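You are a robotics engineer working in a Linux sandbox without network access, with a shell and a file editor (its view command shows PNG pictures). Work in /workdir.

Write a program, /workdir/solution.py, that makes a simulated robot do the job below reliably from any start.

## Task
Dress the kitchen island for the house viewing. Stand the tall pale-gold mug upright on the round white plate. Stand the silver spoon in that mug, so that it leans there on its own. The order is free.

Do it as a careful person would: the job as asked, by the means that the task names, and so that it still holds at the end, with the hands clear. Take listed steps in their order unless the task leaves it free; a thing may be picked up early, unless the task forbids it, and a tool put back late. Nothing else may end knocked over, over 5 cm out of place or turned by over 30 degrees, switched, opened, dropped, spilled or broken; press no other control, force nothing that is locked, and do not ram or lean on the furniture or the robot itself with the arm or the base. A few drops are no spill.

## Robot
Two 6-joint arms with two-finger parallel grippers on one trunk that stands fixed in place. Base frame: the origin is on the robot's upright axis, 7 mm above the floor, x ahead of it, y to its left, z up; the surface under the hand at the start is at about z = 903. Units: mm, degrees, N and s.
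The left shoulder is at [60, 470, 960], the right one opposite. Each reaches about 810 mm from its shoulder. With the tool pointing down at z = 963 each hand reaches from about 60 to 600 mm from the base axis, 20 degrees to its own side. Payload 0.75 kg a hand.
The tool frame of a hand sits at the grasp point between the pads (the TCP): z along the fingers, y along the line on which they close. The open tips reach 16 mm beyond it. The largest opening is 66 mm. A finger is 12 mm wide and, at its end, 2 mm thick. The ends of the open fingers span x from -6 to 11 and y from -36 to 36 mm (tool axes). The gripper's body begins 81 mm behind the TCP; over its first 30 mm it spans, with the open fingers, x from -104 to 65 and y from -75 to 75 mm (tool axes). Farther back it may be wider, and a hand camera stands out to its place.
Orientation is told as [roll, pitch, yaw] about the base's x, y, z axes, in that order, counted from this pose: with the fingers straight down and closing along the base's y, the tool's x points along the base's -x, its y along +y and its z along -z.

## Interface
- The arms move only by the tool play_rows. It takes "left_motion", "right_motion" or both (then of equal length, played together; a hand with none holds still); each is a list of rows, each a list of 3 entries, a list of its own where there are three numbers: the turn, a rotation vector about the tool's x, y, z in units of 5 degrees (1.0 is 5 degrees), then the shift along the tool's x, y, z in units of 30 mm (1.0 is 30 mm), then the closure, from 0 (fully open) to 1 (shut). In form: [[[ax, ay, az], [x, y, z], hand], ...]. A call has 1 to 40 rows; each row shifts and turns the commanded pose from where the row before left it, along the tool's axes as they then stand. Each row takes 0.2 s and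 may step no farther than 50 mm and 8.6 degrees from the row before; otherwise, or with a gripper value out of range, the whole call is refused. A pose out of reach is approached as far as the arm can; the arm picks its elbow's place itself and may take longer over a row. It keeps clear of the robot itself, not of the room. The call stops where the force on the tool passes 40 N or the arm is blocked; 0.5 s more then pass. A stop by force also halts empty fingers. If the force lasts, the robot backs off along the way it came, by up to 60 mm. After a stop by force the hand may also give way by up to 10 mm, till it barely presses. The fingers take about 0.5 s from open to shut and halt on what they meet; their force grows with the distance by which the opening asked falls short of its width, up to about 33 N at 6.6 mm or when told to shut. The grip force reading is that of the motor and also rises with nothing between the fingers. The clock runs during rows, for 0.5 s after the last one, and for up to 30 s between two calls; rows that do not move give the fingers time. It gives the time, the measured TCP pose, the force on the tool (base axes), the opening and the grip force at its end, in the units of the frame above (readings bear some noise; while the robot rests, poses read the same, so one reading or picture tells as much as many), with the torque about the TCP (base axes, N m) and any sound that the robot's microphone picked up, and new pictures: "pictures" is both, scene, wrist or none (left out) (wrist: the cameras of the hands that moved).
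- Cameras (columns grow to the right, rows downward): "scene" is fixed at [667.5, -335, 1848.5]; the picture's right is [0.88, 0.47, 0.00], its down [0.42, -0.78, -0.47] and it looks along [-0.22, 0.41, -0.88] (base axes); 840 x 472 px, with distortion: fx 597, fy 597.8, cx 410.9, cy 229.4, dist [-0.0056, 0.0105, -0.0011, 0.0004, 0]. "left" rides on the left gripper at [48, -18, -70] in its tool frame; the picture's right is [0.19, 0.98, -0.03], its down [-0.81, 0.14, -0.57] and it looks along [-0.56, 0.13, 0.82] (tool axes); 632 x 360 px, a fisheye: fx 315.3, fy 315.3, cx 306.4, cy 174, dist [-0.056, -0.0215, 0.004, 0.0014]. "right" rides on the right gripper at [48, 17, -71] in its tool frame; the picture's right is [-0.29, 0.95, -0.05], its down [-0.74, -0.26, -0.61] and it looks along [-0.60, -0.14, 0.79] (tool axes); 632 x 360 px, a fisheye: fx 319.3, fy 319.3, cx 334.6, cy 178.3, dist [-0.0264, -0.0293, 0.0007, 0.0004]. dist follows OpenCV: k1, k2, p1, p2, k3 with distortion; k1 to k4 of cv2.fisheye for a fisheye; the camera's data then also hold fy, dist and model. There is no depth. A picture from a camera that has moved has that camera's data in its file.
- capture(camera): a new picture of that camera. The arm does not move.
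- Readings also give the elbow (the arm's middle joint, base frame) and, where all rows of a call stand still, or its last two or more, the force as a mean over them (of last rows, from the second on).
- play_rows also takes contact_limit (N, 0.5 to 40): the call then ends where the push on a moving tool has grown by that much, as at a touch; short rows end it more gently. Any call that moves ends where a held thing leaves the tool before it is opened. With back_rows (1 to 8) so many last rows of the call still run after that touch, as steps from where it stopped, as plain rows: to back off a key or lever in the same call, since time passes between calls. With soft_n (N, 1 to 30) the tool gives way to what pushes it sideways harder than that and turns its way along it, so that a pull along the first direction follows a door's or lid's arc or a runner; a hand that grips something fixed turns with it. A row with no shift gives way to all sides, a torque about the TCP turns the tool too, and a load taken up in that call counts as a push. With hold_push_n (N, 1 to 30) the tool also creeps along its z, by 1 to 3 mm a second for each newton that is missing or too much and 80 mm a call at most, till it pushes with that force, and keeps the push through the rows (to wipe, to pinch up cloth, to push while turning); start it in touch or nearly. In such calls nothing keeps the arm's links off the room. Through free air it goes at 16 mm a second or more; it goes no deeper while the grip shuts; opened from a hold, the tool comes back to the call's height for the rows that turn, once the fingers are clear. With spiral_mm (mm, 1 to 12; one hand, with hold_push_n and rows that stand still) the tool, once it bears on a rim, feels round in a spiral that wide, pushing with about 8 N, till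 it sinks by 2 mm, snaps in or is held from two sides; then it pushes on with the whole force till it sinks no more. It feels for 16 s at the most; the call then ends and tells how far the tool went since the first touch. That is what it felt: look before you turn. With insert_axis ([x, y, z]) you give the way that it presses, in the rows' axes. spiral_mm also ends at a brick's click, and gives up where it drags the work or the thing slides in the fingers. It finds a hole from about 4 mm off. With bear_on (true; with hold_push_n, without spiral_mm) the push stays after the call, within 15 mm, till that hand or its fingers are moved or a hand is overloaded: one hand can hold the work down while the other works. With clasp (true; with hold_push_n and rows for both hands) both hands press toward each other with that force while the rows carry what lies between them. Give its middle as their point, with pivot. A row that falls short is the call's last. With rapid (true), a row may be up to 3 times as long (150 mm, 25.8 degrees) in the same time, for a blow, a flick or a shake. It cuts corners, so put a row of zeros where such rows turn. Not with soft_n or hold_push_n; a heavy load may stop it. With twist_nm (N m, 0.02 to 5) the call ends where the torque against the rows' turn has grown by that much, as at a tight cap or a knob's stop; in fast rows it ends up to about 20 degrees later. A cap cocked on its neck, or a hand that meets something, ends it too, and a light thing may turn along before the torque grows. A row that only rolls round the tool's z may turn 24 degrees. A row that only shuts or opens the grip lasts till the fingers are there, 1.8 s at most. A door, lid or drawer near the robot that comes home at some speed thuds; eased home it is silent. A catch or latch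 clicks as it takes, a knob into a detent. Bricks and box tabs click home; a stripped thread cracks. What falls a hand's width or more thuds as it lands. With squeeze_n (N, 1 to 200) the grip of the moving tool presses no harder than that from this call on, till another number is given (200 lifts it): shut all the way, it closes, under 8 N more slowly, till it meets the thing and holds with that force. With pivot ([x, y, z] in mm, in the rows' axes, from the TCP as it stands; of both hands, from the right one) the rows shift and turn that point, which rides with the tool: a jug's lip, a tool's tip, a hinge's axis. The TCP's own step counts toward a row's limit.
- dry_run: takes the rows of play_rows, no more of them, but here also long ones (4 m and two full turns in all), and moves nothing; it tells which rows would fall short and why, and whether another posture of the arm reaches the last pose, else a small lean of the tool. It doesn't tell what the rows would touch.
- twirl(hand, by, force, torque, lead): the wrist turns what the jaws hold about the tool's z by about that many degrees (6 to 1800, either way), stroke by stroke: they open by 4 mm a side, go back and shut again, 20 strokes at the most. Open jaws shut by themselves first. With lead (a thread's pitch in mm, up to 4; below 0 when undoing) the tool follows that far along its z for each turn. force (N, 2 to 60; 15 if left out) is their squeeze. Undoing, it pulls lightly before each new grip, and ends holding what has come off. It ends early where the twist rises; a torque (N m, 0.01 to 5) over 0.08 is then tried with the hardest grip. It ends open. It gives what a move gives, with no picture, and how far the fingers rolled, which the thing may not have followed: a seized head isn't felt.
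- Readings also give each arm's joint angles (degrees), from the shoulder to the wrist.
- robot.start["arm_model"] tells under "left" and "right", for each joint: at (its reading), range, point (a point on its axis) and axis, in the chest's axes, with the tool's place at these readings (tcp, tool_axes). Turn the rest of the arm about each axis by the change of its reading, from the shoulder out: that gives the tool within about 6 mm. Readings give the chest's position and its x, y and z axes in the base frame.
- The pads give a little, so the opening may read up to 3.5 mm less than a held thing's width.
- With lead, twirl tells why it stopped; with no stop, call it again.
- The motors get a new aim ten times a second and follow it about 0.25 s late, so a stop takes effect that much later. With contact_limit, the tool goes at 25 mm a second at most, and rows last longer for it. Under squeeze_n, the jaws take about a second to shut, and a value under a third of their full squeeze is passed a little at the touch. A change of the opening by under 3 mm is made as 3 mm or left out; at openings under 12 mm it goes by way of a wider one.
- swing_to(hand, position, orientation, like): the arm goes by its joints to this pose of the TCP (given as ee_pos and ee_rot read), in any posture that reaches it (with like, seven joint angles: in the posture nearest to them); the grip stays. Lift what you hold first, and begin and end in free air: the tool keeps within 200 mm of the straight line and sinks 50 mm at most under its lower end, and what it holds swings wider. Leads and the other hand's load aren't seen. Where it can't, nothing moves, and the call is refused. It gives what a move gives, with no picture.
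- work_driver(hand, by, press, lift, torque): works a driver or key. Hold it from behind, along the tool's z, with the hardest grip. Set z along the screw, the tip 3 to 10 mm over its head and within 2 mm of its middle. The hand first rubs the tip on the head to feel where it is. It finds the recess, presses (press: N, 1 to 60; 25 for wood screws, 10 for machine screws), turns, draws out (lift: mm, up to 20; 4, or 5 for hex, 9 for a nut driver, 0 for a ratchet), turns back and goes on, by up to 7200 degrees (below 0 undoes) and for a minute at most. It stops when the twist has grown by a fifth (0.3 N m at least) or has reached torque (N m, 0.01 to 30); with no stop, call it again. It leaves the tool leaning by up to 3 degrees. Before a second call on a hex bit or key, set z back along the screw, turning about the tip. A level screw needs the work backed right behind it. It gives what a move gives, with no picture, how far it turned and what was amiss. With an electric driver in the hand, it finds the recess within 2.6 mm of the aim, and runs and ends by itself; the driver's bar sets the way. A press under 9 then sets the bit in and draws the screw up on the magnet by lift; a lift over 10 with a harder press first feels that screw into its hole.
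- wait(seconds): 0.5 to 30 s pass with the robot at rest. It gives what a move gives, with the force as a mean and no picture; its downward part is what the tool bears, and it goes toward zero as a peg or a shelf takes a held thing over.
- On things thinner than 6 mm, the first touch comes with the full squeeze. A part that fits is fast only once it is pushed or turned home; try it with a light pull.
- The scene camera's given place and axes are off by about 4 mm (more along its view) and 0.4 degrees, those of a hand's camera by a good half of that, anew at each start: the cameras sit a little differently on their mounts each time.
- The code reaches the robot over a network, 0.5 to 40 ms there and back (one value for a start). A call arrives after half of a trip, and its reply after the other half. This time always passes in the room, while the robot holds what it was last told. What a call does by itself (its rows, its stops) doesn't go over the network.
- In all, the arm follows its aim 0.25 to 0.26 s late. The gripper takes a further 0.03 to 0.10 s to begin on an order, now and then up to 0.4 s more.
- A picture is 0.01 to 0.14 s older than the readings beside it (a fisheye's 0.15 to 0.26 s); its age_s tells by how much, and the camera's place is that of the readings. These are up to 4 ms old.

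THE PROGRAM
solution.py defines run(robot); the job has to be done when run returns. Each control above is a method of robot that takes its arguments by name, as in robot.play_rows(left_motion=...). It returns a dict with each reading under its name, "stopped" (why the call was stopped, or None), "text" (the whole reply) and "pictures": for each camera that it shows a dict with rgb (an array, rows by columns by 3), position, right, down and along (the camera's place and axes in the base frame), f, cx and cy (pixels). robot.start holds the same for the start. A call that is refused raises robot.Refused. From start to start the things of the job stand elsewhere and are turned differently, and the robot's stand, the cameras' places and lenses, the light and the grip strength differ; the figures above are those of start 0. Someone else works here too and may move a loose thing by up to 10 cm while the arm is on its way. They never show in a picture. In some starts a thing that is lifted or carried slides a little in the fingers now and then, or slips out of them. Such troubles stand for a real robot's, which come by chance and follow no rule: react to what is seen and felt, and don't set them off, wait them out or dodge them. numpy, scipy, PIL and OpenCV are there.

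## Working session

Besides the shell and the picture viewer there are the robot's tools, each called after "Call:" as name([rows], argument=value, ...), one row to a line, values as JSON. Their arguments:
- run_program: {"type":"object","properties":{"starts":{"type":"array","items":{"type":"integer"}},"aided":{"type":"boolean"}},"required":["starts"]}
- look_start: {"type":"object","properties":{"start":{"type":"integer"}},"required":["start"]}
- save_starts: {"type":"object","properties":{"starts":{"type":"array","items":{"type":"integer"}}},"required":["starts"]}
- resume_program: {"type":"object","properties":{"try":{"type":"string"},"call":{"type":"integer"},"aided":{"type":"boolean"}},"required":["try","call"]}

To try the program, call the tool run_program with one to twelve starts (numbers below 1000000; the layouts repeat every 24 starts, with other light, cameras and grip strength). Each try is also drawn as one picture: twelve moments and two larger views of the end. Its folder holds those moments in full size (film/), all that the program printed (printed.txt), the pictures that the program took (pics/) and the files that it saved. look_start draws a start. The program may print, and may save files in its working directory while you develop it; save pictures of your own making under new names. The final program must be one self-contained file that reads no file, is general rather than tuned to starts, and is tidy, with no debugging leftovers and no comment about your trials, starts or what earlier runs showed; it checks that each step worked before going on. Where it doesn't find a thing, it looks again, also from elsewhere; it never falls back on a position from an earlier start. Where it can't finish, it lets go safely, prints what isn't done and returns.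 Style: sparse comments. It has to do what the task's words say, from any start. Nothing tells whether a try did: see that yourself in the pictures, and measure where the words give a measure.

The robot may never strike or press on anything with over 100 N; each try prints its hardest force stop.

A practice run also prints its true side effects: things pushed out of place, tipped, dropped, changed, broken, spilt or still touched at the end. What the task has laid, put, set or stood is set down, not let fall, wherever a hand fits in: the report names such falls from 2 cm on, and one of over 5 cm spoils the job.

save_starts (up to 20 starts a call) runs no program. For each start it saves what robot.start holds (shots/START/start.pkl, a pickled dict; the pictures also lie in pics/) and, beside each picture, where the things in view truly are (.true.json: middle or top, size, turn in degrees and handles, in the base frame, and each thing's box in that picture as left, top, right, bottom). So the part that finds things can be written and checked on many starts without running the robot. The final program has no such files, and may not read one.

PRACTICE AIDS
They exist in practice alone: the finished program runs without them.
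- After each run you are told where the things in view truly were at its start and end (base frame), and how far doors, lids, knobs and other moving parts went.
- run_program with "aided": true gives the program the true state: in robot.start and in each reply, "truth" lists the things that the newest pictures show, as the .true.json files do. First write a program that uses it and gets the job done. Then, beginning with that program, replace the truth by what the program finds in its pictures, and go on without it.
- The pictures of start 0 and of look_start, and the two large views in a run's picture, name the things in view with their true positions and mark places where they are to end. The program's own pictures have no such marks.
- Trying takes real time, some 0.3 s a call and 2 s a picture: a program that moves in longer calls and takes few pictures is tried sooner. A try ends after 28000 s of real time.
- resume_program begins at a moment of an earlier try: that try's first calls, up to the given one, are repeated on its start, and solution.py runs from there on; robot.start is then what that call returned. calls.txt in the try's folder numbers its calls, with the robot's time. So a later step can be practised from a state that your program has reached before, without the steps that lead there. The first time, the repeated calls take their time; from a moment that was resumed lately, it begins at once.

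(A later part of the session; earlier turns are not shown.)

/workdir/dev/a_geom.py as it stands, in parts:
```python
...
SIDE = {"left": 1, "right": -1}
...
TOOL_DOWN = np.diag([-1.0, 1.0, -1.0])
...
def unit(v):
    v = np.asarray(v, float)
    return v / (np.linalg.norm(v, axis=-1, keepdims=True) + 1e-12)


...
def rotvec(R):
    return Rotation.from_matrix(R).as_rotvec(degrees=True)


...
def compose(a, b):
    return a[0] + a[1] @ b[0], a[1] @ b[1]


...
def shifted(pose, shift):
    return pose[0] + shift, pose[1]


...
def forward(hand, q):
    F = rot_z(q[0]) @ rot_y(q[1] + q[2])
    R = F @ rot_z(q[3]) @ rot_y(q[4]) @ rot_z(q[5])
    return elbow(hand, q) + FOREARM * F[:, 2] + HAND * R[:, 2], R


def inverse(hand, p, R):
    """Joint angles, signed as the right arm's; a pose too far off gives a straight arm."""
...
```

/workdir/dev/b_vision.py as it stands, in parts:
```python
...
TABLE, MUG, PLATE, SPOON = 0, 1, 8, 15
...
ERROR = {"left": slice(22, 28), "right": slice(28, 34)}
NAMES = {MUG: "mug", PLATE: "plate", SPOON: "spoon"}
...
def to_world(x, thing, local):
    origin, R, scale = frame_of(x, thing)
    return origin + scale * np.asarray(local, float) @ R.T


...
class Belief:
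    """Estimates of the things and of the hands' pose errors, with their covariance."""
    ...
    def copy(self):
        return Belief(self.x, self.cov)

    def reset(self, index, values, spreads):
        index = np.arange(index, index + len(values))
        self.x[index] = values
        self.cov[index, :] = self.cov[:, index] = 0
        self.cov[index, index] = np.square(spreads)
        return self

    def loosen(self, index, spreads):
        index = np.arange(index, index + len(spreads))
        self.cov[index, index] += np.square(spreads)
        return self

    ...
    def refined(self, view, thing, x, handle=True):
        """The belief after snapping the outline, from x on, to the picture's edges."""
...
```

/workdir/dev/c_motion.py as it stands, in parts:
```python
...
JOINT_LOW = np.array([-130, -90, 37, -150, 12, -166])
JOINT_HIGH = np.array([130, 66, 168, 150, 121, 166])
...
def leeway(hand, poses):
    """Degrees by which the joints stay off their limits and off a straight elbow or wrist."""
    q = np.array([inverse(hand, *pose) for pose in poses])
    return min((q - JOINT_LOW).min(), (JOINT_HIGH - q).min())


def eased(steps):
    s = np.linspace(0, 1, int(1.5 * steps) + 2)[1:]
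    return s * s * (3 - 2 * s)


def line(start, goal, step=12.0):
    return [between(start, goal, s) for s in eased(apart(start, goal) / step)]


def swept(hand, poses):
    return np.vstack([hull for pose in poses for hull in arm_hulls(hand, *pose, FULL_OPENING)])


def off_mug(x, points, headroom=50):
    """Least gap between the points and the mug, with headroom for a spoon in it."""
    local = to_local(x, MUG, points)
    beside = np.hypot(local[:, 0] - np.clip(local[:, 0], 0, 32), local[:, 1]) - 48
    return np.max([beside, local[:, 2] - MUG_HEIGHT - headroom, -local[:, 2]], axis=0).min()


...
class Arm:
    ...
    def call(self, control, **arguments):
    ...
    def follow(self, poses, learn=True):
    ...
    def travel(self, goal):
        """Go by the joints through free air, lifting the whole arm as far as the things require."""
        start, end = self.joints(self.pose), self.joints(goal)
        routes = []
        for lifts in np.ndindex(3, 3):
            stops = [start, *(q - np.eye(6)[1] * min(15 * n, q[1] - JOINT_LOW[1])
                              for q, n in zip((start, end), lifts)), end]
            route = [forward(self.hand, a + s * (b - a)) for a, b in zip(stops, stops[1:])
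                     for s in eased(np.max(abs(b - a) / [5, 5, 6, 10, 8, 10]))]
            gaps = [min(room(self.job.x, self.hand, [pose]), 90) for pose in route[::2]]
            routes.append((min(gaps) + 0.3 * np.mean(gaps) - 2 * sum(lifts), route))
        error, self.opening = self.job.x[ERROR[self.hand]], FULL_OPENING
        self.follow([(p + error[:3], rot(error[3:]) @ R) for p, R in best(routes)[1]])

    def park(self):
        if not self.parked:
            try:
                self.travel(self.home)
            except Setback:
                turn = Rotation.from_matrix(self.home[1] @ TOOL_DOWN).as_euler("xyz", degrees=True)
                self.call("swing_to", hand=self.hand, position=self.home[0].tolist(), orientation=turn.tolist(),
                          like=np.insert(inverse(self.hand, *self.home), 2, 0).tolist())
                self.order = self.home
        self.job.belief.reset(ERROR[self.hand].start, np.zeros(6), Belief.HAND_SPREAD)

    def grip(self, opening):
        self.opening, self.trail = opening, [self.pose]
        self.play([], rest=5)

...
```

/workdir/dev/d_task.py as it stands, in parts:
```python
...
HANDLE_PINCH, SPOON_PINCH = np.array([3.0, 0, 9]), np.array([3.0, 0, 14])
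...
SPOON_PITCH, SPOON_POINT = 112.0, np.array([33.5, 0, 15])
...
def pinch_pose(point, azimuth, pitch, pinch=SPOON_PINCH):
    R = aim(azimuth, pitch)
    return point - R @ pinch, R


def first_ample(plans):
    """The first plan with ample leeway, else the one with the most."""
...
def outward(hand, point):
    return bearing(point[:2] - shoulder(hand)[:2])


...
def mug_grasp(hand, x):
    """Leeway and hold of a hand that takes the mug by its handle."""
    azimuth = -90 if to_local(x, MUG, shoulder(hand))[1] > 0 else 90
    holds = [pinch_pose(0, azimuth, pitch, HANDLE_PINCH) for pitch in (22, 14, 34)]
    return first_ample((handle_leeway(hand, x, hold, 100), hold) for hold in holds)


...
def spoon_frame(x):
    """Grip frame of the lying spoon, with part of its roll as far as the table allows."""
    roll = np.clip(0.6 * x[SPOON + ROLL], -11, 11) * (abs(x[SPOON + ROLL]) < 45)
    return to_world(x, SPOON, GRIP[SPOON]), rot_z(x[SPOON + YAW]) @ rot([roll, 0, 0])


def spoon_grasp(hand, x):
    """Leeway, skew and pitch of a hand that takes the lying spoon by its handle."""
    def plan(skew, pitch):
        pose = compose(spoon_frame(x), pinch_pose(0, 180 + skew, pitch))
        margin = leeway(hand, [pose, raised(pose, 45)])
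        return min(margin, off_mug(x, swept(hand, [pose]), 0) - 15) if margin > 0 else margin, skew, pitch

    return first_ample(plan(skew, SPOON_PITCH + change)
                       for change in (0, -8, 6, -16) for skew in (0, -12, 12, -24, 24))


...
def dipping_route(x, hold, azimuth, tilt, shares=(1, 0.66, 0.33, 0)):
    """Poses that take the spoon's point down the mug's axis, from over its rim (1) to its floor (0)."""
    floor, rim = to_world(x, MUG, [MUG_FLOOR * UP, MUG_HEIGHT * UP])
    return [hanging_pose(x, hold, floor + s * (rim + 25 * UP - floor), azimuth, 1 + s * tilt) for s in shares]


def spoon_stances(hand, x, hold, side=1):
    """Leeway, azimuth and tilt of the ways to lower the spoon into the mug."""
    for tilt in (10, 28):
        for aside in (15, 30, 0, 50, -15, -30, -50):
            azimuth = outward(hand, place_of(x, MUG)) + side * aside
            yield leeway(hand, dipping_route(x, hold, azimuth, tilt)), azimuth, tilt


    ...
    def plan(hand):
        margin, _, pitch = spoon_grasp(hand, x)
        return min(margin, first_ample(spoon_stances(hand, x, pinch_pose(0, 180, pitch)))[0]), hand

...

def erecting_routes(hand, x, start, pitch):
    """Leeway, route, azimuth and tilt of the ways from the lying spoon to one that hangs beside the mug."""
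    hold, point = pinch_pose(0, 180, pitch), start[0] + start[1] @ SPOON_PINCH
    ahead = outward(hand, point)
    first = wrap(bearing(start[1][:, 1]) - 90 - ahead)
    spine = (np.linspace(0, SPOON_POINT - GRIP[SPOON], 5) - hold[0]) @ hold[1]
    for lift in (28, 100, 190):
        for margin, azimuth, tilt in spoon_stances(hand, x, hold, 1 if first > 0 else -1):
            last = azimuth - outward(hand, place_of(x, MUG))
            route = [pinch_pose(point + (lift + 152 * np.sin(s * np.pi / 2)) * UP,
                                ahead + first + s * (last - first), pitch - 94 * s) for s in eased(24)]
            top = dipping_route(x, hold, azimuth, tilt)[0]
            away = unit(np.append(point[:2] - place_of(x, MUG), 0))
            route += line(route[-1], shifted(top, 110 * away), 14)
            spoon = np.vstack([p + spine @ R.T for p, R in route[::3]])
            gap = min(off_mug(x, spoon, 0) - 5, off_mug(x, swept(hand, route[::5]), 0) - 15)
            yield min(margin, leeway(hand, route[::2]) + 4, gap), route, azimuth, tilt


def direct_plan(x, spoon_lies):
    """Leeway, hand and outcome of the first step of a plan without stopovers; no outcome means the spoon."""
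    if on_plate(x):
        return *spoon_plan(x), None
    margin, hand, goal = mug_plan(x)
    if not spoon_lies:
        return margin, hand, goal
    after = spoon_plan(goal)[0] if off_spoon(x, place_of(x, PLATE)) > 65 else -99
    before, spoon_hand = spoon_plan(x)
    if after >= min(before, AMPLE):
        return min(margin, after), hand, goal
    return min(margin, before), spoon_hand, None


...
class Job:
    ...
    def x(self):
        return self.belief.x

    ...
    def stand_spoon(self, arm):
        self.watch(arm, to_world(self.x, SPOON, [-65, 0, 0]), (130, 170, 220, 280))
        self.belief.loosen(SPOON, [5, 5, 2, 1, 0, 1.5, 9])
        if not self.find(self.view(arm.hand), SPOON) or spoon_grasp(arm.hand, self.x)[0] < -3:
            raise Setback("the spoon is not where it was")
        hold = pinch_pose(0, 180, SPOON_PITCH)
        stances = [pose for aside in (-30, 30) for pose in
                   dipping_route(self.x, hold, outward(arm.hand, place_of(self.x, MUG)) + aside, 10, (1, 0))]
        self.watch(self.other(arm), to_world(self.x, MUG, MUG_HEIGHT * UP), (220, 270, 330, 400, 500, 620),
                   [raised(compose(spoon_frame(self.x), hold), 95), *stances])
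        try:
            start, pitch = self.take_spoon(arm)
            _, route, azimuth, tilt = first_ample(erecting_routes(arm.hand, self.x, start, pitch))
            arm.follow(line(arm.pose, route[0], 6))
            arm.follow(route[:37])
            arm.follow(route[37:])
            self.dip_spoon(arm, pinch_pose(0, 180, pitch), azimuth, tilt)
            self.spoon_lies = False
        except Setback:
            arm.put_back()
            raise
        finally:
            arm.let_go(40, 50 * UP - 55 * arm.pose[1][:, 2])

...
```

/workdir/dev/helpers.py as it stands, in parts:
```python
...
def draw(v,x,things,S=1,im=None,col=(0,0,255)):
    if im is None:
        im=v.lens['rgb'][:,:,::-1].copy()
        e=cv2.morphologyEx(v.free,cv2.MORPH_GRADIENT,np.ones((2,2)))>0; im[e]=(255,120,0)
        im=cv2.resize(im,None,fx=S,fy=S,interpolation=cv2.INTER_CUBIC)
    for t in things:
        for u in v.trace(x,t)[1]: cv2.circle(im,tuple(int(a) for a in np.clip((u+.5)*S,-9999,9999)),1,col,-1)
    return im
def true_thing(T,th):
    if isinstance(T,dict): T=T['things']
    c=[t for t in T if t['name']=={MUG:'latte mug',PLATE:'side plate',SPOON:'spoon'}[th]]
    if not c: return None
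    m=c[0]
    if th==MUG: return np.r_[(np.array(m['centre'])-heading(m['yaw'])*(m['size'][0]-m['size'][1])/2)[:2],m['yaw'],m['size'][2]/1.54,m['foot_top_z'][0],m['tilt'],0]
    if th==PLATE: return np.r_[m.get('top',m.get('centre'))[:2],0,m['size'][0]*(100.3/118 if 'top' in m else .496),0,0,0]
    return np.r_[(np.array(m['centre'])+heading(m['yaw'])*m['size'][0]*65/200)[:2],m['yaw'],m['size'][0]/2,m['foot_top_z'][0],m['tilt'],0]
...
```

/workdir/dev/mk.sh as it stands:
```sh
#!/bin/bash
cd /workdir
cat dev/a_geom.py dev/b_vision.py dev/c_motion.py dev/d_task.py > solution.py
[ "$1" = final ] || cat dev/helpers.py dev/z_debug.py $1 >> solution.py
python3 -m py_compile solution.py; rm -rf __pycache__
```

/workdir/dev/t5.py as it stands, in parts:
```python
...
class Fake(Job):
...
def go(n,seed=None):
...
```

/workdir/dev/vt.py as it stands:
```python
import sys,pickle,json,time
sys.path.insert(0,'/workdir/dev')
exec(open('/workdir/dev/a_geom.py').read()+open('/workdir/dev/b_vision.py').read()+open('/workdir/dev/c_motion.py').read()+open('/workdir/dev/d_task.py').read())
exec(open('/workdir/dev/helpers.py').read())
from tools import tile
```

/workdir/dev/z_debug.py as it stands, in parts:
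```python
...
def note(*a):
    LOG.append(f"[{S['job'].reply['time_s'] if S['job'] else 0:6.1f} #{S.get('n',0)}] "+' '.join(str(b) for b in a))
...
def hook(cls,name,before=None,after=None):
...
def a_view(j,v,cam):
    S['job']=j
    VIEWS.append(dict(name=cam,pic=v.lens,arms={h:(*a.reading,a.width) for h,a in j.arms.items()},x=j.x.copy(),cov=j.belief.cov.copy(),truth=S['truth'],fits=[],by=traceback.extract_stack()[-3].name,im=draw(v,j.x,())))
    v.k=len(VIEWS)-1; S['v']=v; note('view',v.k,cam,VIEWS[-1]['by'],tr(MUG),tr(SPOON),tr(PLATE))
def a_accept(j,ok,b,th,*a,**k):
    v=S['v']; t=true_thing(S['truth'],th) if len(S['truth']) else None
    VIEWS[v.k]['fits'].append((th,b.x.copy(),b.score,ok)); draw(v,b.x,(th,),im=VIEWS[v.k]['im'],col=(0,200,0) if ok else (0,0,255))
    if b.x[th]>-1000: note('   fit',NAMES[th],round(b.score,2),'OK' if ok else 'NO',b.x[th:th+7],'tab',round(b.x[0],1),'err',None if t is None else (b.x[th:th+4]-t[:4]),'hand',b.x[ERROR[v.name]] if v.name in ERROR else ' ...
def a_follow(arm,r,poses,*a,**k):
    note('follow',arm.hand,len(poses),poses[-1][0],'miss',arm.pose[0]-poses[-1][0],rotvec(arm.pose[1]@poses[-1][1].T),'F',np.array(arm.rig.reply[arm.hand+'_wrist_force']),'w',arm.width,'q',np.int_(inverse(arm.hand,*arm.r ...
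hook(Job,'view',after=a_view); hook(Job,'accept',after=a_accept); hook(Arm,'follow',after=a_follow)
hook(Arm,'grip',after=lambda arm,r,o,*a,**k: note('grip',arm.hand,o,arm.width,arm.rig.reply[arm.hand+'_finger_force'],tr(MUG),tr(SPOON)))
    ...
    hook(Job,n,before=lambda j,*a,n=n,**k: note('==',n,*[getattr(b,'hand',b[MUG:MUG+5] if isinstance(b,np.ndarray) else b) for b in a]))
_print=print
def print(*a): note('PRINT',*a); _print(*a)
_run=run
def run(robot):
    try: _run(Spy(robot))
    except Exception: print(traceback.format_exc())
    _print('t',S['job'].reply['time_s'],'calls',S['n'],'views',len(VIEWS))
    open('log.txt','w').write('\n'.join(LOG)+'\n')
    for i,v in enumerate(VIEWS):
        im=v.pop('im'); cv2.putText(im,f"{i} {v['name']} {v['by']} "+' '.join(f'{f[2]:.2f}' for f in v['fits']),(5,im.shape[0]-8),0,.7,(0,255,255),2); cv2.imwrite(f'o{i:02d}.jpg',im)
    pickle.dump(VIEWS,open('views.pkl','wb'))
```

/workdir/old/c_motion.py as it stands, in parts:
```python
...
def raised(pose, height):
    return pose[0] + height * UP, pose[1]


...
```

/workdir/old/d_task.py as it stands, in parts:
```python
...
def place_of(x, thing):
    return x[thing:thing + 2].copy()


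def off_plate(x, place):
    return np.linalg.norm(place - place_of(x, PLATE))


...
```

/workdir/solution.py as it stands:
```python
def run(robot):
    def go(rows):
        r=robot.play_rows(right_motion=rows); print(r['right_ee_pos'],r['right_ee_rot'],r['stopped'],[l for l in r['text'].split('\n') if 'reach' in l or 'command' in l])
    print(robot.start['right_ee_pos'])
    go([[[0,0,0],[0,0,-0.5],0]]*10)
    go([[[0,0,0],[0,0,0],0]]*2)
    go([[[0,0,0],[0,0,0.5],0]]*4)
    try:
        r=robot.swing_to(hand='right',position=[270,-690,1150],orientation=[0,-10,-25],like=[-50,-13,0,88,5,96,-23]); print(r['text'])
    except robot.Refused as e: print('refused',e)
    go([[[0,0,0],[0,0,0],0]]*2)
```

```bash
cd /workdir; cat > /tmp/a.py <<'E'
import sys; sys.path.insert(0,'/workdir/dev')
from t5 import *
def ss(s,h):
    m,skew,pitch=spoon_grasp(h,s.x)
    for i,r in enumerate(erecting_routes(h,s.x,compose(spoon_frame(s.x),pinch_pose(0,180+skew,pitch)),pitch)):
        if i in (0,1):
            print(int(r[0]),int(r[2]-outward(h,s.x[1:3])),r[3],*[str(np.int_(inverse(h,*p))[2:]).replace('  ',' ') for p in r[1][::5]+r[1][-1:]+dipping_route(s.x,pinch_pose(0,180,pitch),r[2],r[3],(1,0))])
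    s.spoon_in=True; s.spoon_lies=False
Fake.stand_spoon=ss
for n in (0,15,22,13): go(n)
E
python3 /tmp/a.py
```

```text
-11 -15 10 [ 69 20 71 109] [ 59 14 81 107] [38 2 99 99] [ 29 -16 106 80] [ 55 -32 84 69] [ 82 -47 57 68] [101 -67 33 79] [108 -90 22 98] [107 -89 22 96] [101 -83 21 89] [ 92 -74 19 78] [ 81 -61 18 63] [ 72 -49 18 50] [ 70 -47 18 47] [ 25 -37 37 34] [ 47 -50 25 53]
-25 -30 10 [ 69 20 71 109] [ 59 14 81 108] [ 38  1 99 102] [ 21 -16 111 85] [ 47 -33 92 75] [ 74 -50 69 76] [ 93 -68 51 87] [101 -82 43 97] [100 -82 43 96] [ 94 -80 42 92] [ 84 -77 41 85] [ 73 -73 40 76] [ 63 -68 39 68] [ 61 -67 39 66] [ 11 -55 54 46] [ 23 -56 48 58]
0 l:mug[469 154  91](16,18) l:mug[704  94  91](33,16) 1.6
-2 -15 10 [ 67 21 75 104] [ 57 14 85 103] [ 38  2 101 94] [ 32 -15 105 77] [ 57 -31 84 66] [ 83 -46 57 66] [101 -64 34 75] [108 -83 23 91] [106 -83 22 89] [ 98 -76 20 81] [ 86 -66 18 68] [ 77 -56 18 56] [ 76 -54 18 55] [ 38 -43 32 41] [ 53 -53 24 57]
-25 -30 10 [ 67 21 75 104] [ 58 14 84 104] [ 39  2 101 98] [ 26 -16 109 82] [ 49 -33 92 73] [ 74 -49 70 74] [ 93 -67 52 84] [101 -80 44 94] [ 99 -80 43 93] [ 91 -78 42 88] [ 80 -75 41 80] [ 70 -72 39 73] [ 68 -71 39 71] [ 11 -55 54 46] [ 37 -60 45 65]
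15 l:mug[618   3  86](16,17) 0.2
-21 -15 10 [ 50 20 81 105] [ 36 15 93 103] [ 11  2 112 93] [ 11 -16 112 73] [ 41 -31 87 63] [ 74 -45 57 63] [ 93 -64 32 75] [100 -85 22 92] [ 99 -84 21 91] [ 93 -78 19 83] [ 84 -66 16 69] [ 77 -55 15 56] [ 76 -53 15 54] [ 46 -49 29 47] [ 58 -60 22 64]
-25 -30 10 [ 50 20 81 105] [ 37 14 92 104] [ 11  2 112 97] [ 11 -16 113 79] [ 27 -33 98 67] [ 64 -48 69 71] [ 85 -66 50 83] [ 93 -80 42 93] [ 92 -80 42 93] [ 87 -79 40 88] [ 78 -76 38 81] [ 70 -72 37 74] [ 68 -72 37 72] [ 11 -55 54 46] [ 44 -64 43 70]
22 l:mug[535  78  94](23,24) 0.2
3 -15 10 [50 13 93 75] [48 7 95 73] [48 -5 94 68] [ 59 -20 83 62] [ 78 -37 64 62] [ 97 -57 43 73] [110 -90 29 100] [ 115 -116  27 124] [ 115 -117  26 124] [ 112 -117  22 122] [ 107 -116  17 119] [ 101 -114  13 115] [ 98 -113  11 113] [ 98 -113  11 113] [ 82 -93 24 93] [ 94 -117  25 123]
14 -30 10 [50 13 93 75] [48 7 94 74] [47 -5 95 71] [ 56 -21 87 68] [ 72 -39 72 70] [ 89 -60 57 81] [102 -83 48 99] [108 -97 46 112] [108 -98 46 111] [105 -98 43 108] [101 -97 40 103] [ 95 -96 36 98] [ 92 -95 35 96] [ 92 -95 35 96] [ 72 -89 46 87] [ 85 -97 43 107]
13 l:mug[690 448  79](25,8) 0.2
```

```bash
cd /workdir; python3 - <<'E'
p='dev/c_motion.py'; s=open(p).read()
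s=s.replace('''def swept(hand, poses):''','''def joint_line(hand, a, b, pace=1.0):
    return [forward(hand, a + s * (b - a)) for s in eased(np.max(abs(b - a) / [5, 5, 6, 10, 8, 10]) / pace)]


def swept(hand, poses):''')
s=s.replace('''            route = [forward(self.hand, a + s * (b - a)) for a, b in zip(stops, stops[1:])
                     for s in eased(np.max(abs(b - a) / [5, 5, 6, 10, 8, 10]))]
''','''            route = [pose for a, b in zip(stops, stops[1:]) for pose in joint_line(self.hand, a, b)]
''')
open(p,'w').write(s)
p='dev/d_task.py'; s=open(p).read()
a=s.index('def erecting_routes'); b=s.index('def direct_plan')
s=s[:a]+'''def erecting_routes(hand, x, start, pitch):
    """Leeway, legs, azimuth and tilt of the ways from the lying spoon to one that hangs beside the mug."""
    hold, point = pinch_pose(0, 180, pitch), start[0] + start[1] @ SPOON_PINCH
    spine = (np.linspace(0, SPOON_POINT - GRIP[SPOON] - 11 * UP, 5) - hold[0]) @ hold[1]
    body = np.vstack([spine, 1.15 * np.vstack(HAND_HULLS) + 25 * UP])
    away = unit(np.append(point[:2] - place_of(x, MUG), 0))
    for lift in (26, 100, 190):
        for margin, azimuth, tilt in spoon_stances(hand, x, hold, -np.sign(inverse(hand, *start)[5])):
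            aside = azimuth - outward(hand, place_of(x, MUG))
            erect = pinch_pose(point + (lift + 150) * UP, outward(hand, point) + aside, pitch - 94)
            turn = [raised((p, R), point[2] + lift - p[2] - (body @ R[2]).min())
                    for p, R in joint_line(hand, inverse(hand, *raised(start, 26)), inverse(hand, *erect), 0.5)]
            rise = line(turn[-1], shifted(dipping_route(x, hold, azimuth, tilt)[0], 110 * away), 14)
            route = (turn + rise)[::3]
            gap = min(off_mug(x, np.vstack([p + spine @ R.T for p, R in route]), 0) - 10,
                      off_mug(x, swept(hand, route[::2]), 0) - 15)
            yield min(margin, leeway(hand, route) + 4, gap), (turn, rise), azimuth, tilt


'''+s[b:]
s=s.replace('''            _, route, azimuth, tilt = first_ample(erecting_routes(arm.hand, self.x, start, pitch))
            arm.follow(line(arm.pose, route[0], 6))
            arm.follow(route[:37])
            arm.follow(route[37:])
''','''            _, (turn, rise), azimuth, tilt = first_ample(erecting_routes(arm.hand, self.x, start, pitch))
            arm.follow(line(arm.pose, turn[0], 6) + turn)
            arm.follow(rise)
''')
s=s.replace('''    return first_ample(plan(skew, SPOON_PITCH + change)
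                       for change in (0, -8, 6, -16) for skew in (0, -12, 12, -24, 24))''','''    return first_ample(plan(skew, SPOON_PITCH + change)
                       for skew in (0, -12, 12, -24, 24) for change in (0, -8, 6, -16))''')
s=s.replace("margin = leeway(hand, [pose, raised(pose, 45)])","margin = leeway(hand, [pose, raised(pose, 40)]) + 4")
open(p,'w').write(s)
E
export OMP_NUM_THREADS=1; python3 dev/t5.py | sed 's/[lr]:mug[^)]*)//g' | tr -s ' ' | tr '\n' ';'; echo; python3 dev/t5.py 216 | tr -s ' '
```

```text
0 r:spoon[ 35 0 112][10 15 28] 1.5;1 r:spoon[ 38 0 112][ 9 15 28] 0.5;2 r:spoon[ 36 0 112][ 8 -15 10] 0.1;3 r:spoon[ 54 0 112][ 9 -15 10] 0.0;4 r:spoon[ 13 0 112][ 9 15 28] 1.4;5 r:spoon[ 45 0 112][ 9 -15 28] 1.1;6 r:spoon[ 35 0 112][ 9 14 28] 1.2;7 r:spoon[ 41 0 112][10 14 28] 0.4;8 r:spoon[ 49 0 112][ 9 -15 28] 0.3;9 r:spoon[ 46 0 112][ 10 -15 28] 3.5;10 r:spoon[ 45 0 112][ 9 -15 28] 2.9;11 r:spoon[ 46 0 112][ 10 -15 10] 1.2;12 r:spoon[ 46 0 112][ 9 -15 10] 0.0;13 l:spoon[12 0 96][ 15 -30 10] 0.0;14 r:spoon[ 49 0 112][ 9 -15 28] 0.1;15 r:spoon[ 33 0 112][ 9 -15 28] 0.1;16 r:spoon[ 48 0 112][ 10 -15 28] 0.1;17 r:spoon[ 38 0 112][ 10 -15 28] 0.3;18 r:spoon[ 50 0 112][ 8 -15 10] 0.2;19 r:spoon[ 51 0 112][ 9 -15 10] 0.3;20 r:spoon[ 47 0 112][ 10 -15 28] 0.4;21 r:spoon[ 49 0 112][ 9 -15 10] 0.1;22 r:spoon[ 16 0 112][ 9 15 10] 0.0;23 r:spoon[ 11 0 112][ 9 15 10] 0.0;
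9 spoon[ 570 -211 185] the things cannot be brought together 5.7
11 plate[767 -71 -19] the things cannot be brought together 4.4
1 plate[711 -10 0] l:mug[474 147 137](27,18) r:spoon[ 38 0 112][ 9 15 28] r:mug[704 -15 137](7,-0) 15.5
2 spoon[ 622 -380 189] the things cannot be brought together 1.6
4 spoon[ 590 -129 208] the things cannot be brought together 4.5
20 spoon[ 512 -318 152] the things cannot be brought together 4.2
0 mug[599 261 80] the things cannot be brought together 0.0
5 plate[747 -15 2] the things cannot be brought together 3.9
1 spoon[ 612 -131 157] the things cannot be brought together 2.7
2 mug[621 -60 90] the things cannot be brought together 0.0
5 spoon[ 504 -237 152] the things cannot be brought together 4.7
12 spoon[ 551 -227 178] the things cannot be brought together 1.2
6 spoon[ 575 -108 205] the things cannot be brought together 3.2
13 spoon[553 279 202] the things cannot be brought together 3.9
7 spoon[ 528 -197 172] the things cannot be brought together 3.1
16 spoon[ 441 -188 189] the things cannot be brought together 1.7
7 plate[733 25 -10] the things cannot be brought together 4.9
17 spoon[ 552 -338 262] the things cannot be brought together 4.0
22 mug[569 310 77] the things cannot be brought together 0.0
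23 spoon[ 589 -254 242] the things cannot be brought together 0.7
0 mug[591 292 82] the things cannot be brought together 0.0
0 spoon[495 42 224] the things cannot be brought together 3.0
1 spoon[ 434 -150 177] the things cannot be brought together 2.6
2 spoon[ 497 -262 165] the things cannot be brought together 1.6
11 plate[ 769 -133 -13] l:mug[519 107 129](17,22) r:spoon[ 46 0 112][ 9 15 28] r:mug[ 762 -136 129](7,-0) 15.4
6 spoon[601 -50 115] the things cannot be brought together 3.4
4 plate[723 3 3] the things cannot be brought together 6.3
7 spoon[553 -42 166] the things cannot be brought together 2.8
15 spoon[ 642 -167 140] the things cannot be brought together 1.1
8 plate[771 -96 14] the things cannot be brought together 4.5
9 spoon[ 565 -182 121] the things cannot be brought together 5.5
17 spoon[ 448 -199 175] the things cannot be brought together 4.1
10 plate[749 -1 17] the things cannot be brought together 4.0
19 spoon[ 414 -149 201] the things cannot be brought together 4.6
0.8518518518518519
```

```bash
cd /workdir; python3 - <<'E'
import json,re,glob,numpy as np
print([n for n in range(24) if any(t['name']=='side plate' and 'centre' in t for t in json.load(open(f'shots/{n}/pics/000_scene.true.json'))['things'])])
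for f in sorted(glob.glob('runs/01[4-8]*/log.txt')):
    last={}; done=set()
    for l in open(f):
        if ' grip ' in l and ' 0 ' in l: 
            done.add('spoon' if 'x' else '')
        for n,a,y,t in re.findall(r'(mug|spoon|plate)\[([^]]*)\] y(-?\d+) t(\d+)',l):
            v=np.r_[np.array(a.split(),float),float(y),float(t)]
            if n in last and np.linalg.norm((v-last[n])[:2])>30 and ' view ' in l and 'survey' not in l and abs(v[2]-last[n][2])<3 and (n,) not in done: print(f[5:17],n,last[n],v-last[n],l[:45]); done.add((n,))
            last[n]=v
E
grep -n "" runs/014_start19/log.txt | sed -n '8,22p' | sed 's/  */ /g' | cut -c1-170
```

```text
[2, 3, 6, 12, 14, 15, 16, 19, 20, 21, 22, 23]
8:[ 18.6 #6] follow left 32 [ 396. 224.5 1142. ] miss [-1. -5.1 -1.7] [ 0.8 -0.6 -0.3] F [-8.6 5.6 -4.6] w 66.0 q [-37 0 77 1 83 0]
9:[ 18.6 #7] view 1 left run mug[501 146 988] y88 t0 z911 spoon[ 488 -241 920] y88 t0 z911 
10:[ 18.6 #7] fit mug 0.81 OK [499.6 128.9 84.6 101.2 0. 0. 0. ] tab 906.2 err [-0.7 1.9 -3.4 1.2] hand [-0.6 7.8 -1.1 0.7 2.6 1.8]
11:[ 26.3 #8] follow left 33 [ 270.6 682.2 1151.1] miss [-0.8 1.7 -0.1] [-0.5 -1.1 0.1] F [7.1 7.9 5.3] w 66.0 q [ 51 -17 92 -11 94 28]
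12:[ 26.3 #8] == move_mug left [456.9 3.2 99.6 101.2 0. ]
13:[ 36.3 #10] follow left 42 [ 357.8 193.4 1005.5] miss [-0.7 1.3 -3.7] [ 1.1 -0.3 0.1] F [-0.2 5. 3.5] w 66.0 q [ -66 -2 130 88 55 -121]
14:[ 36.3 #11] view 2 left take_mug mug[501 146 988] y88 t0 z911 spoon[ 488 -241 920] y88 t0 z911 plate[ 657 -130 921] y-21 t0 z911
15:[ 36.3 #11] fit mug 0.72 OK [499.3 128.1 84.9 101.2 0. 0. 0. ] tab 906.9 err [-1. 1.1 -3.1 1.2] hand [ 2.6 8.3 2. -0.5 -0.1 2.6]
16:[ 38.7 #12] follow left 7 [ 412.8 196.9 1006.1] miss [ 1.2 -0.9 3.2] [-0.1 -0.4 0.3] F [-5.3 8.2 0.1] w 66.0 q [ -57 1 125 94 45 -119]
17:[ 38.7 #13] view 3 left take_mug mug[572 271 953] y144 t74 z860 spoon[ 488 -241 920] y88 t0 z911 plate[ 657 -130 921] y-21 t0 z911
18:[ 38.7 #13] fit mug 0.09 NO [499.7 127.8 85.1 101.2 0. 0. 0. ] tab 907.3 err [ -87.6 -132. -58.9 1.2] hand [ 1.8 8.9 -0.6 -0.6 -0.9 2.3]
19:[ 38.7 #13] PRINT Setback: the mug is not where it was
20:[ 40.4 #14] grip left 66.0 66.0 0.0 mug[589 271 940] y151 t85 z869 spoon[ 488 -241 920] y88 t0 z911
21:[ 44.6 #15] follow left 17 [ 330.6 202.9 1042.4] miss [-0.2 -3.2 -4.5] [ 0.4 0.1 -0.6] F [ 7.2 -12.6 -2.2] w 66.0 q [ -71 -9 130 82 57 -113]
22:[ 44.6 #15] == survey
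```

```bash
cd /workdir; python3 - <<'E'
p='dev/c_motion.py'; s=open(p).read()
s=s.replace('''    return min((q - JOINT_LOW).min(), (JOINT_HIGH - q).min())
''','''    margins = np.minimum(q - JOINT_LOW, JOINT_HIGH - q)
    straight = q[:, 4] < 28
    margins[straight, 3:] = np.maximum(margins[straight, 3:], margins[straight, 3:] / 10)
    return margins.min()
''')
a=s.index('    def park(self)'); b=s.index('    def grip(self')
s=s[:a]+'''    def park(self):
        if not self.parked:
            with suppress(Setback):
                self.travel(self.home)
        if not self.parked or self.job.reply[self.hand + "_joint angles"][5] < 0:
            turn = Rotation.from_matrix(self.home[1] @ TOOL_DOWN).as_euler("xyz", degrees=True)
            posture = np.insert(inverse(self.hand, *self.home), 2, 0)
            posture[::2] *= -SIDE[self.hand]
            self.call("swing_to", hand=self.hand, position=self.home[0].tolist(), orientation=turn.tolist(),
                      like=posture.tolist())
            self.order = self.home
        self.job.belief.reset(ERROR[self.hand].start, np.zeros(6), Belief.HAND_SPREAD)

'''+s[b:]
open(p,'w').write(s)
p='dev/d_task.py'; s=open(p).read()
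s=s.replace("for pitch in (22, 14, 34)]","for pitch in (22, 14, 32, 40)]")
open(p,'w').write(s)
p='dev/z_debug.py'; s=open(p).read()
s=s.replace("arm.closure>.3","arm.opening<45")
s=s.replace("""_print=print""","""def a_sight(j,hold,arm,th,holds,target):
    t=true_thing(S['truth'],th) if len(S['truth']) else None
    for w in VIEWS[-2:]:
        if w['by'] in('sight','<listcomp>'):
            v=w['v']; draw(v,j.x,(th,),im=w['im'],col=(255,0,255)); sc=j.belief.copy().loosen(th,[1,1]).refined(v,th,j.x).score; w['fits'].append((th,j.x.copy(),sc,True)); note('   sight',v.name,round(sc,2))
    note('   held',NAMES[th],j.x[th:th+7],'true',t,'hold',hold[0],rotvec(hold[1]@holds[0][1].T),'point',to_world(j.x,th,SPOON_POINT if th==SPOON else [0,0,0]),'centre',to_world(j.x,th,[-65,0,10] if th==SPOON else [19,0,77]),'target',j.x[target:target+2],'tab',round(j.x[0],1))
hook(Job,'sight',after=a_sight)
hook(Job,'look_into_mug',after=lambda j,b,h: (note('   leaning',round(b.score,2)),b.score>.2 and draw(S['v'],b.x,(SPOON,),im=VIEWS[-1]['im'],col=(255,0,255))))
hook(Job,'survey',after=lambda j,r: note('   state lies',j.spoon_lies,'in',j.spoon_in,'off',round(off_plate(j.x,j.x[1:3]),1)))
_print=print""")
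s=s.replace("VIEWS.append(dict(name=cam,","VIEWS.append(dict(v=v,name=cam,").replace("im=v.pop('im');","im=v.pop('im'); v.pop('v');")
s=s.replace("def a_accept(j,ok,b,th,*a,**k):\n    v=S['v'];","hook(Belief,'refined',after=lambda b,r,v,*a,**k: setattr(r,'v',v))\nhook(Belief,'with_handle',after=lambda b,r,v,*a,**k: setattr(r,'v',v))\ndef a_accept(j,ok,b,th,*a,**k):\n    v=getattr(b,'v',S['v']);")
s=s.replace("def print(*a): note('PRINT',*a); _print(*a)","def print(*a): note('PRINT',*a); _print(f\"{S['job'].reply['time_s']:.0f}\",' '.join(str(b) for b in a).split('; the commanded')[0])")
open(p,'w').write(s)
E
dev/mk.sh
```

```text
(no output)
```

Call:
run_program(starts=[3,0,8,13], aided=true)

```text
start 3: the program crashed; ended at 3 s after 3 calls; force stops 0; side effects: none; picture: runs/020_start3/film.png
truly, at the start (base frame, mm): latte mug middle [469.0, 123.0, 987.0], turned 89.0 degrees; side plate top [543.0, -58.0, 916.0], turned 179.0 degrees; spoon middle [464.0, -265.0, 919.0], turned 89.0 degrees; gold mug top [469.0, 105.0, 917.0], turned 89.0 degrees; side plate middle [543.0, -58.0, 920.0], turned 179.0 degrees
truly, at the end (base frame, mm): latte mug middle [469.0, 123.0, 987.0], turned 89.0 degrees; side plate top [543.0, -58.0, 916.0], turned 179.0 degrees; spoon middle [464.0, -265.0, 919.0], turned 89.0 degrees; gold mug top [469.0, 105.0, 917.0], turned 89.0 degrees; side plate middle [543.0, -58.0, 920.0], turned 179.0 degrees
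Traceback (most recent call last):
  File "solution.py", line 1350, in run
    try: _run(Spy(robot))
         ~~~~^^^^^^^^^^^^
  File "solution.py", line 1268, in run
    Job(robot).run()
    ~~~~~~~~~~~~~~^^
  File "solution.py", line 1253, in run
    self.survey()
    ~~~~~~~~~~~^^
  File "solution.py", line 1316, in g
    r=f(self,*a,**k)
  File "solution.py", line 1316, in g
    r=f(self,*a,**k)
  File "solution.py", line 1066, in survey
    arm.park()
    ~~~~~~~~^^
  File "solution.py", line 743, in park
    self.travel(self.home)
    ~~~~~~~~~~~^^^^^^^^^^^
  File "solution.py", line 738, in travel
    self.follow([(p + error[:3], rot(error[3:]) @ R) for p, R in best(routes)[1]])
    ~~~~~~~~~~~^^^^^^^^^^^^^^^^^^^^^^^^^^^^^^^^^^^^^^^^^^^^^^^^^^^^^^^^^^^^^^^^^^^
  File "solution.py", line 1317, in g
    if after: after(self,r,*a,**k)
              ~~~~~^^^^^^^^^^^^^^^
  File "solution.py", line 1331, in a_follow
    note('follow',arm.hand,len(poses),poses[-1][0],'miss',arm.pose[0]-poses[-1][0],rotvec(arm.pose[1]@poses[-1][1].T),'F',np.array(arm.rig.reply[arm.hand+'_wrist_force']),'w',arm.width,'q',np.int_(inverse(arm.hand,*arm.reading)),*((tr(MUG),tr(SPOON)) if arm.opening<45 else ()))
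                                                                                                                                   ^^^^^^^
AttributeError: 'Arm' object has no attribute 'rig'

During handling of the above exception, another exception occurred:

Traceback (most recent call last):
  File "solution.py", line 1351, in run
    except Exception: print(traceback.format_exc())
                      ~~~~~^^^^^^^^^^^^^^^^^^^^^^^^
  File "solution.py", line 1347, in print
    def print(*a): note('PRINT',*a); _print(f"{S['job'].reply['time_s']:.0f}",' '.join(str(b) for b in a).split('; the commanded')[0])
                                               ^^^^^^^^^^^^^^
AttributeError: 'NoneType' object has no attribute 'reply'

start 0: the program crashed; ended at 2 s after 3 calls; force stops 0; side effects: none; picture: runs/020_start0/film.png
truly, at the start (base frame, mm): latte mug middle [504.0, 277.0, 981.0], turned 91.0 degrees; side plate top [704.0, 94.0, 909.0], turned -82.0 degrees; spoon middle [507.0, -110.0, 912.0], turned 91.0 degrees
truly, at the end (base frame, mm): latte mug middle [504.0, 277.0, 981.0], turned 91.0 degrees; side plate top [704.0, 94.0, 909.0], turned -82.0 degrees; spoon middle [507.0, -110.0, 912.0], turned 91.0 degrees
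Traceback (most recent call last):
  File "solution.py", line 1350, in run
    try: _run(Spy(robot))
         ~~~~^^^^^^^^^^^^
  File "solution.py", line 1268, in run
    Job(robot).run()
    ~~~~~~~~~~~~~~^^
  File "solution.py", line 1253, in run
    self.survey()
    ~~~~~~~~~~~^^
  File "solution.py", line 1316, in g
    r=f(self,*a,**k)
  File "solution.py", line 1316, in g
    r=f(self,*a,**k)
  File "solution.py", line 1066, in survey
    arm.park()
    ~~~~~~~~^^
  File "solution.py", line 743, in park
    self.travel(self.home)
    ~~~~~~~~~~~^^^^^^^^^^^
  File "solution.py", line 738, in travel
    self.follow([(p + error[:3], rot(error[3:]) @ R) for p, R in best(routes)[1]])
    ~~~~~~~~~~~^^^^^^^^^^^^^^^^^^^^^^^^^^^^^^^^^^^^^^^^^^^^^^^^^^^^^^^^^^^^^^^^^^^
  File "solution.py", line 1317, in g
    if after: after(self,r,*a,**k)
              ~~~~~^^^^^^^^^^^^^^^
  File "solution.py", line 1331, in a_follow
    note('follow',arm.hand,len(poses),poses[-1][0],'miss',arm.pose[0]-poses[-1][0],rotvec(arm.pose[1]@poses[-1][1].T),'F',np.array(arm.rig.reply[arm.hand+'_wrist_force']),'w',arm.width,'q',np.int_(inverse(arm.hand,*arm.reading)),*((tr(MUG),tr(SPOON)) if arm.opening<45 else ()))
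                                                                                                                                   ^^^^^^^
AttributeError: 'Arm' object has no attribute 'rig'

During handling of the above exception, another exception occurred:

Traceback (most recent call last):
  File "solution.py", line 1351, in run
    except Exception: print(traceback.format_exc())
                      ~~~~~^^^^^^^^^^^^^^^^^^^^^^^^
  File "solution.py", line 1347, in print
    def print(*a): note('PRINT',*a); _print(f"{S['job'].reply['time_s']:.0f}",' '.join(str(b) for b in a).split('; the commanded')[0])
                                               ^^^^^^^^^^^^^^
AttributeError: 'NoneType' object has no attribute 'reply'

start 8: the program crashed; ended at 3 s after 3 calls; force stops 0; side effects: none; picture: runs/020_start8/film.png
truly, at the start (base frame, mm): latte mug middle [486.0, 94.0, 980.0], turned 91.0 degrees; side plate top [681.0, -72.0, 916.0], turned -92.0 degrees; spoon middle [495.0, -292.0, 918.0], turned 91.0 degrees
truly, at the end (base frame, mm): latte mug middle [486.0, 94.0, 980.0], turned 91.0 degrees; side plate top [681.0, -72.0, 916.0], turned -92.0 degrees; spoon middle [495.0, -292.0, 918.0], turned 91.0 degrees
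Traceback (most recent call last):
  File "solution.py", line 1350, in run
    try: _run(Spy(robot))
         ~~~~^^^^^^^^^^^^
  File "solution.py", line 1268, in run
    Job(robot).run()
    ~~~~~~~~~~~~~~^^
  File "solution.py", line 1253, in run
    self.survey()
    ~~~~~~~~~~~^^
  File "solution.py", line 1316, in g
    r=f(self,*a,**k)
  File "solution.py", line 1316, in g
    r=f(self,*a,**k)
  File "solution.py", line 1066, in survey
    arm.park()
    ~~~~~~~~^^
  File "solution.py", line 743, in park
    self.travel(self.home)
    ~~~~~~~~~~~^^^^^^^^^^^
  File "solution.py", line 738, in travel
    self.follow([(p + error[:3], rot(error[3:]) @ R) for p, R in best(routes)[1]])
    ~~~~~~~~~~~^^^^^^^^^^^^^^^^^^^^^^^^^^^^^^^^^^^^^^^^^^^^^^^^^^^^^^^^^^^^^^^^^^^
  File "solution.py", line 1317, in g
    if after: after(self,r,*a,**k)
              ~~~~~^^^^^^^^^^^^^^^
  File "solution.py", line 1331, in a_follow
    note('follow',arm.hand,len(poses),poses[-1][0],'miss',arm.pose[0]-poses[-1][0],rotvec(arm.pose[1]@poses[-1][1].T),'F',np.array(arm.rig.reply[arm.hand+'_wrist_force']),'w',arm.width,'q',np.int_(inverse(arm.hand,*arm.reading)),*((tr(MUG),tr(SPOON)) if arm.opening<45 else ()))
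                                                                                                                                   ^^^^^^^
AttributeError: 'Arm' object has no attribute 'rig'

During handling of the above exception, another exception occurred:

Traceback (most recent call last):
  File "solution.py", line 1351, in run
    except Exception: print(traceback.format_exc())
                      ~~~~~^^^^^^^^^^^^^^^^^^^^^^^^
  File "solution.py", line 1347, in print
    def print(*a): note('PRINT',*a); _print(f"{S['job'].reply['time_s']:.0f}",' '.join(str(b) for b in a).split('; the commanded')[0])
                                               ^^^^^^^^^^^^^^
AttributeError: 'NoneType' object has no attribute 'reply'

start 13: the program crashed; ended at 3 s after 3 calls; force stops 0; side effects: none; picture: runs/020_start13/film.png
truly, at the start (base frame, mm): latte mug middle [482.0, 663.0, 990.0], turned 95.0 degrees; side plate top [690.0, 448.0, 919.0], turned -34.0 degrees; spoon middle [518.0, 277.0, 921.0], turned 95.0 degrees; gold mug top [483.0, 645.0, 920.0], turned 95.0 degrees
truly, at the end (base frame, mm): latte mug middle [482.0, 663.0, 990.0], turned 95.0 degrees; side plate top [690.0, 448.0, 919.0], turned -34.0 degrees; spoon middle [518.0, 277.0, 921.0], turned 95.0 degrees; gold mug top [483.0, 645.0, 920.0], turned 95.0 degrees
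Traceback (most recent call last):
  File "solution.py", line 1350, in run
    try: _run(Spy(robot))
         ~~~~^^^^^^^^^^^^
  File "solution.py", line 1268, in run
    Job(robot).run()
    ~~~~~~~~~~~~~~^^
  File "solution.py", line 1253, in run
    self.survey()
    ~~~~~~~~~~~^^
  File "solution.py", line 1316, in g
    r=f(self,*a,**k)
  File "solution.py", line 1316, in g
    r=f(self,*a,**k)
  File "solution.py", line 1066, in survey
    arm.park()
    ~~~~~~~~^^
  File "solution.py", line 743, in park
    self.travel(self.home)
    ~~~~~~~~~~~^^^^^^^^^^^
  File "solution.py", line 738, in travel
    self.follow([(p + error[:3], rot(error[3:]) @ R) for p, R in best(routes)[1]])
    ~~~~~~~~~~~^^^^^^^^^^^^^^^^^^^^^^^^^^^^^^^^^^^^^^^^^^^^^^^^^^^^^^^^^^^^^^^^^^^
  File "solution.py", line 1317, in g
    if after: after(self,r,*a,**k)
              ~~~~~^^^^^^^^^^^^^^^
  File "solution.py", line 1331, in a_follow
    note('follow',arm.hand,len(poses),poses[-1][0],'miss',arm.pose[0]-poses[-1][0],rotvec(arm.pose[1]@poses[-1][1].T),'F',np.array(arm.rig.reply[arm.hand+'_wrist_force']),'w',arm.width,'q',np.int_(inverse(arm.hand,*arm.reading)),*((tr(MUG),tr(SPOON)) if arm.opening<45 else ()))
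                                                                                                                                   ^^^^^^^
AttributeError: 'Arm' object has no attribute 'rig'

During handling of the above exception, another exception occurred:

Traceback (most recent call last):
  File "solution.py", line 1351, in run
    except Exception: print(traceback.format_exc())
                      ~~~~~^^^^^^^^^^^^^^^^^^^^^^^^
  File "solution.py", line 1347, in print
    def print(*a): note('PRINT',*a); _print(f"{S['job'].reply['time_s']:.0f}",' '.join(str(b) for b in a).split('; the commanded')[0])
                                               ^^^^^^^^^^^^^^
AttributeError: 'NoneType' object has no attribute 'reply'
```

```bash
cd /workdir; sed -i 's/arm\.rig\./arm.job./g; s/    except Exception: print(traceback.format_exc())/    except Exception as e: _print("CRASH",repr(e),[(f.name,f.line[:70]) for f in traceback.extract_tb(e.__traceback__) if f.name!="g"][-3:])/' dev/z_debug.py; sed -i "s/^hook(Job,'view',after=a_view);/hook(Job,'run',before=lambda j: S.update(job=j)); hook(Job,'view',after=a_view);/" dev/z_debug.py; dev/mk.sh; wc -l dev/[a-d]_*.py
```

```text
  157 dev/a_geom.py
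  438 dev/b_vision.py
  192 dev/c_motion.py
  481 dev/d_task.py
 1268 total
```

Call:
run_program(starts=[3], aided=true)

```text
start 3: the program ran to its end; ended at 320 s after 102 calls; force stops 0; side effects: gold mug tipped; picture: runs/021_start3/film.png
truly, at the start (base frame, mm): latte mug middle [469.0, 123.0, 987.0], turned 89.0 degrees; side plate top [543.0, -58.0, 916.0], turned 179.0 degrees; spoon middle [464.0, -265.0, 919.0], turned 89.0 degrees; gold mug top [469.0, 105.0, 917.0], turned 89.0 degrees; side plate middle [543.0, -58.0, 920.0], turned 179.0 degrees
truly, at the end (base frame, mm): latte mug middle [489.0, 147.0, 939.0], turned 57.0 degrees; side plate top [543.0, -58.0, 916.0], turned 179.0 degrees; spoon middle [464.0, -265.0, 919.0], turned 89.0 degrees; gold mug top [537.0, 94.0, 940.0], turned 57.0 degrees
truly, parts that move: far island unit drawer slides from 0 (shut) to 475 (open) mm: 0 at the start, 0 to 0 on the way, 0 at the end; middle island unit drawer slides from 0 (shut) to 475 (open) mm: 0 at the start, 0 to 0 on the way, 0 at the end
39 Setback: the mug is not where it was
84 Setback: the mug is not where it was
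158 Setback: the mug is not where it was
194 Setback: the mug is not where it was
236 Setback: no upright mug is to be seen
276 Setback: no upright mug is to be seen
316 Setback: no upright mug is to be seen
320 Not done: the mug does not stand on the plate; the spoon is not seen in the mug
t 319.8 calls 102 views 38
```

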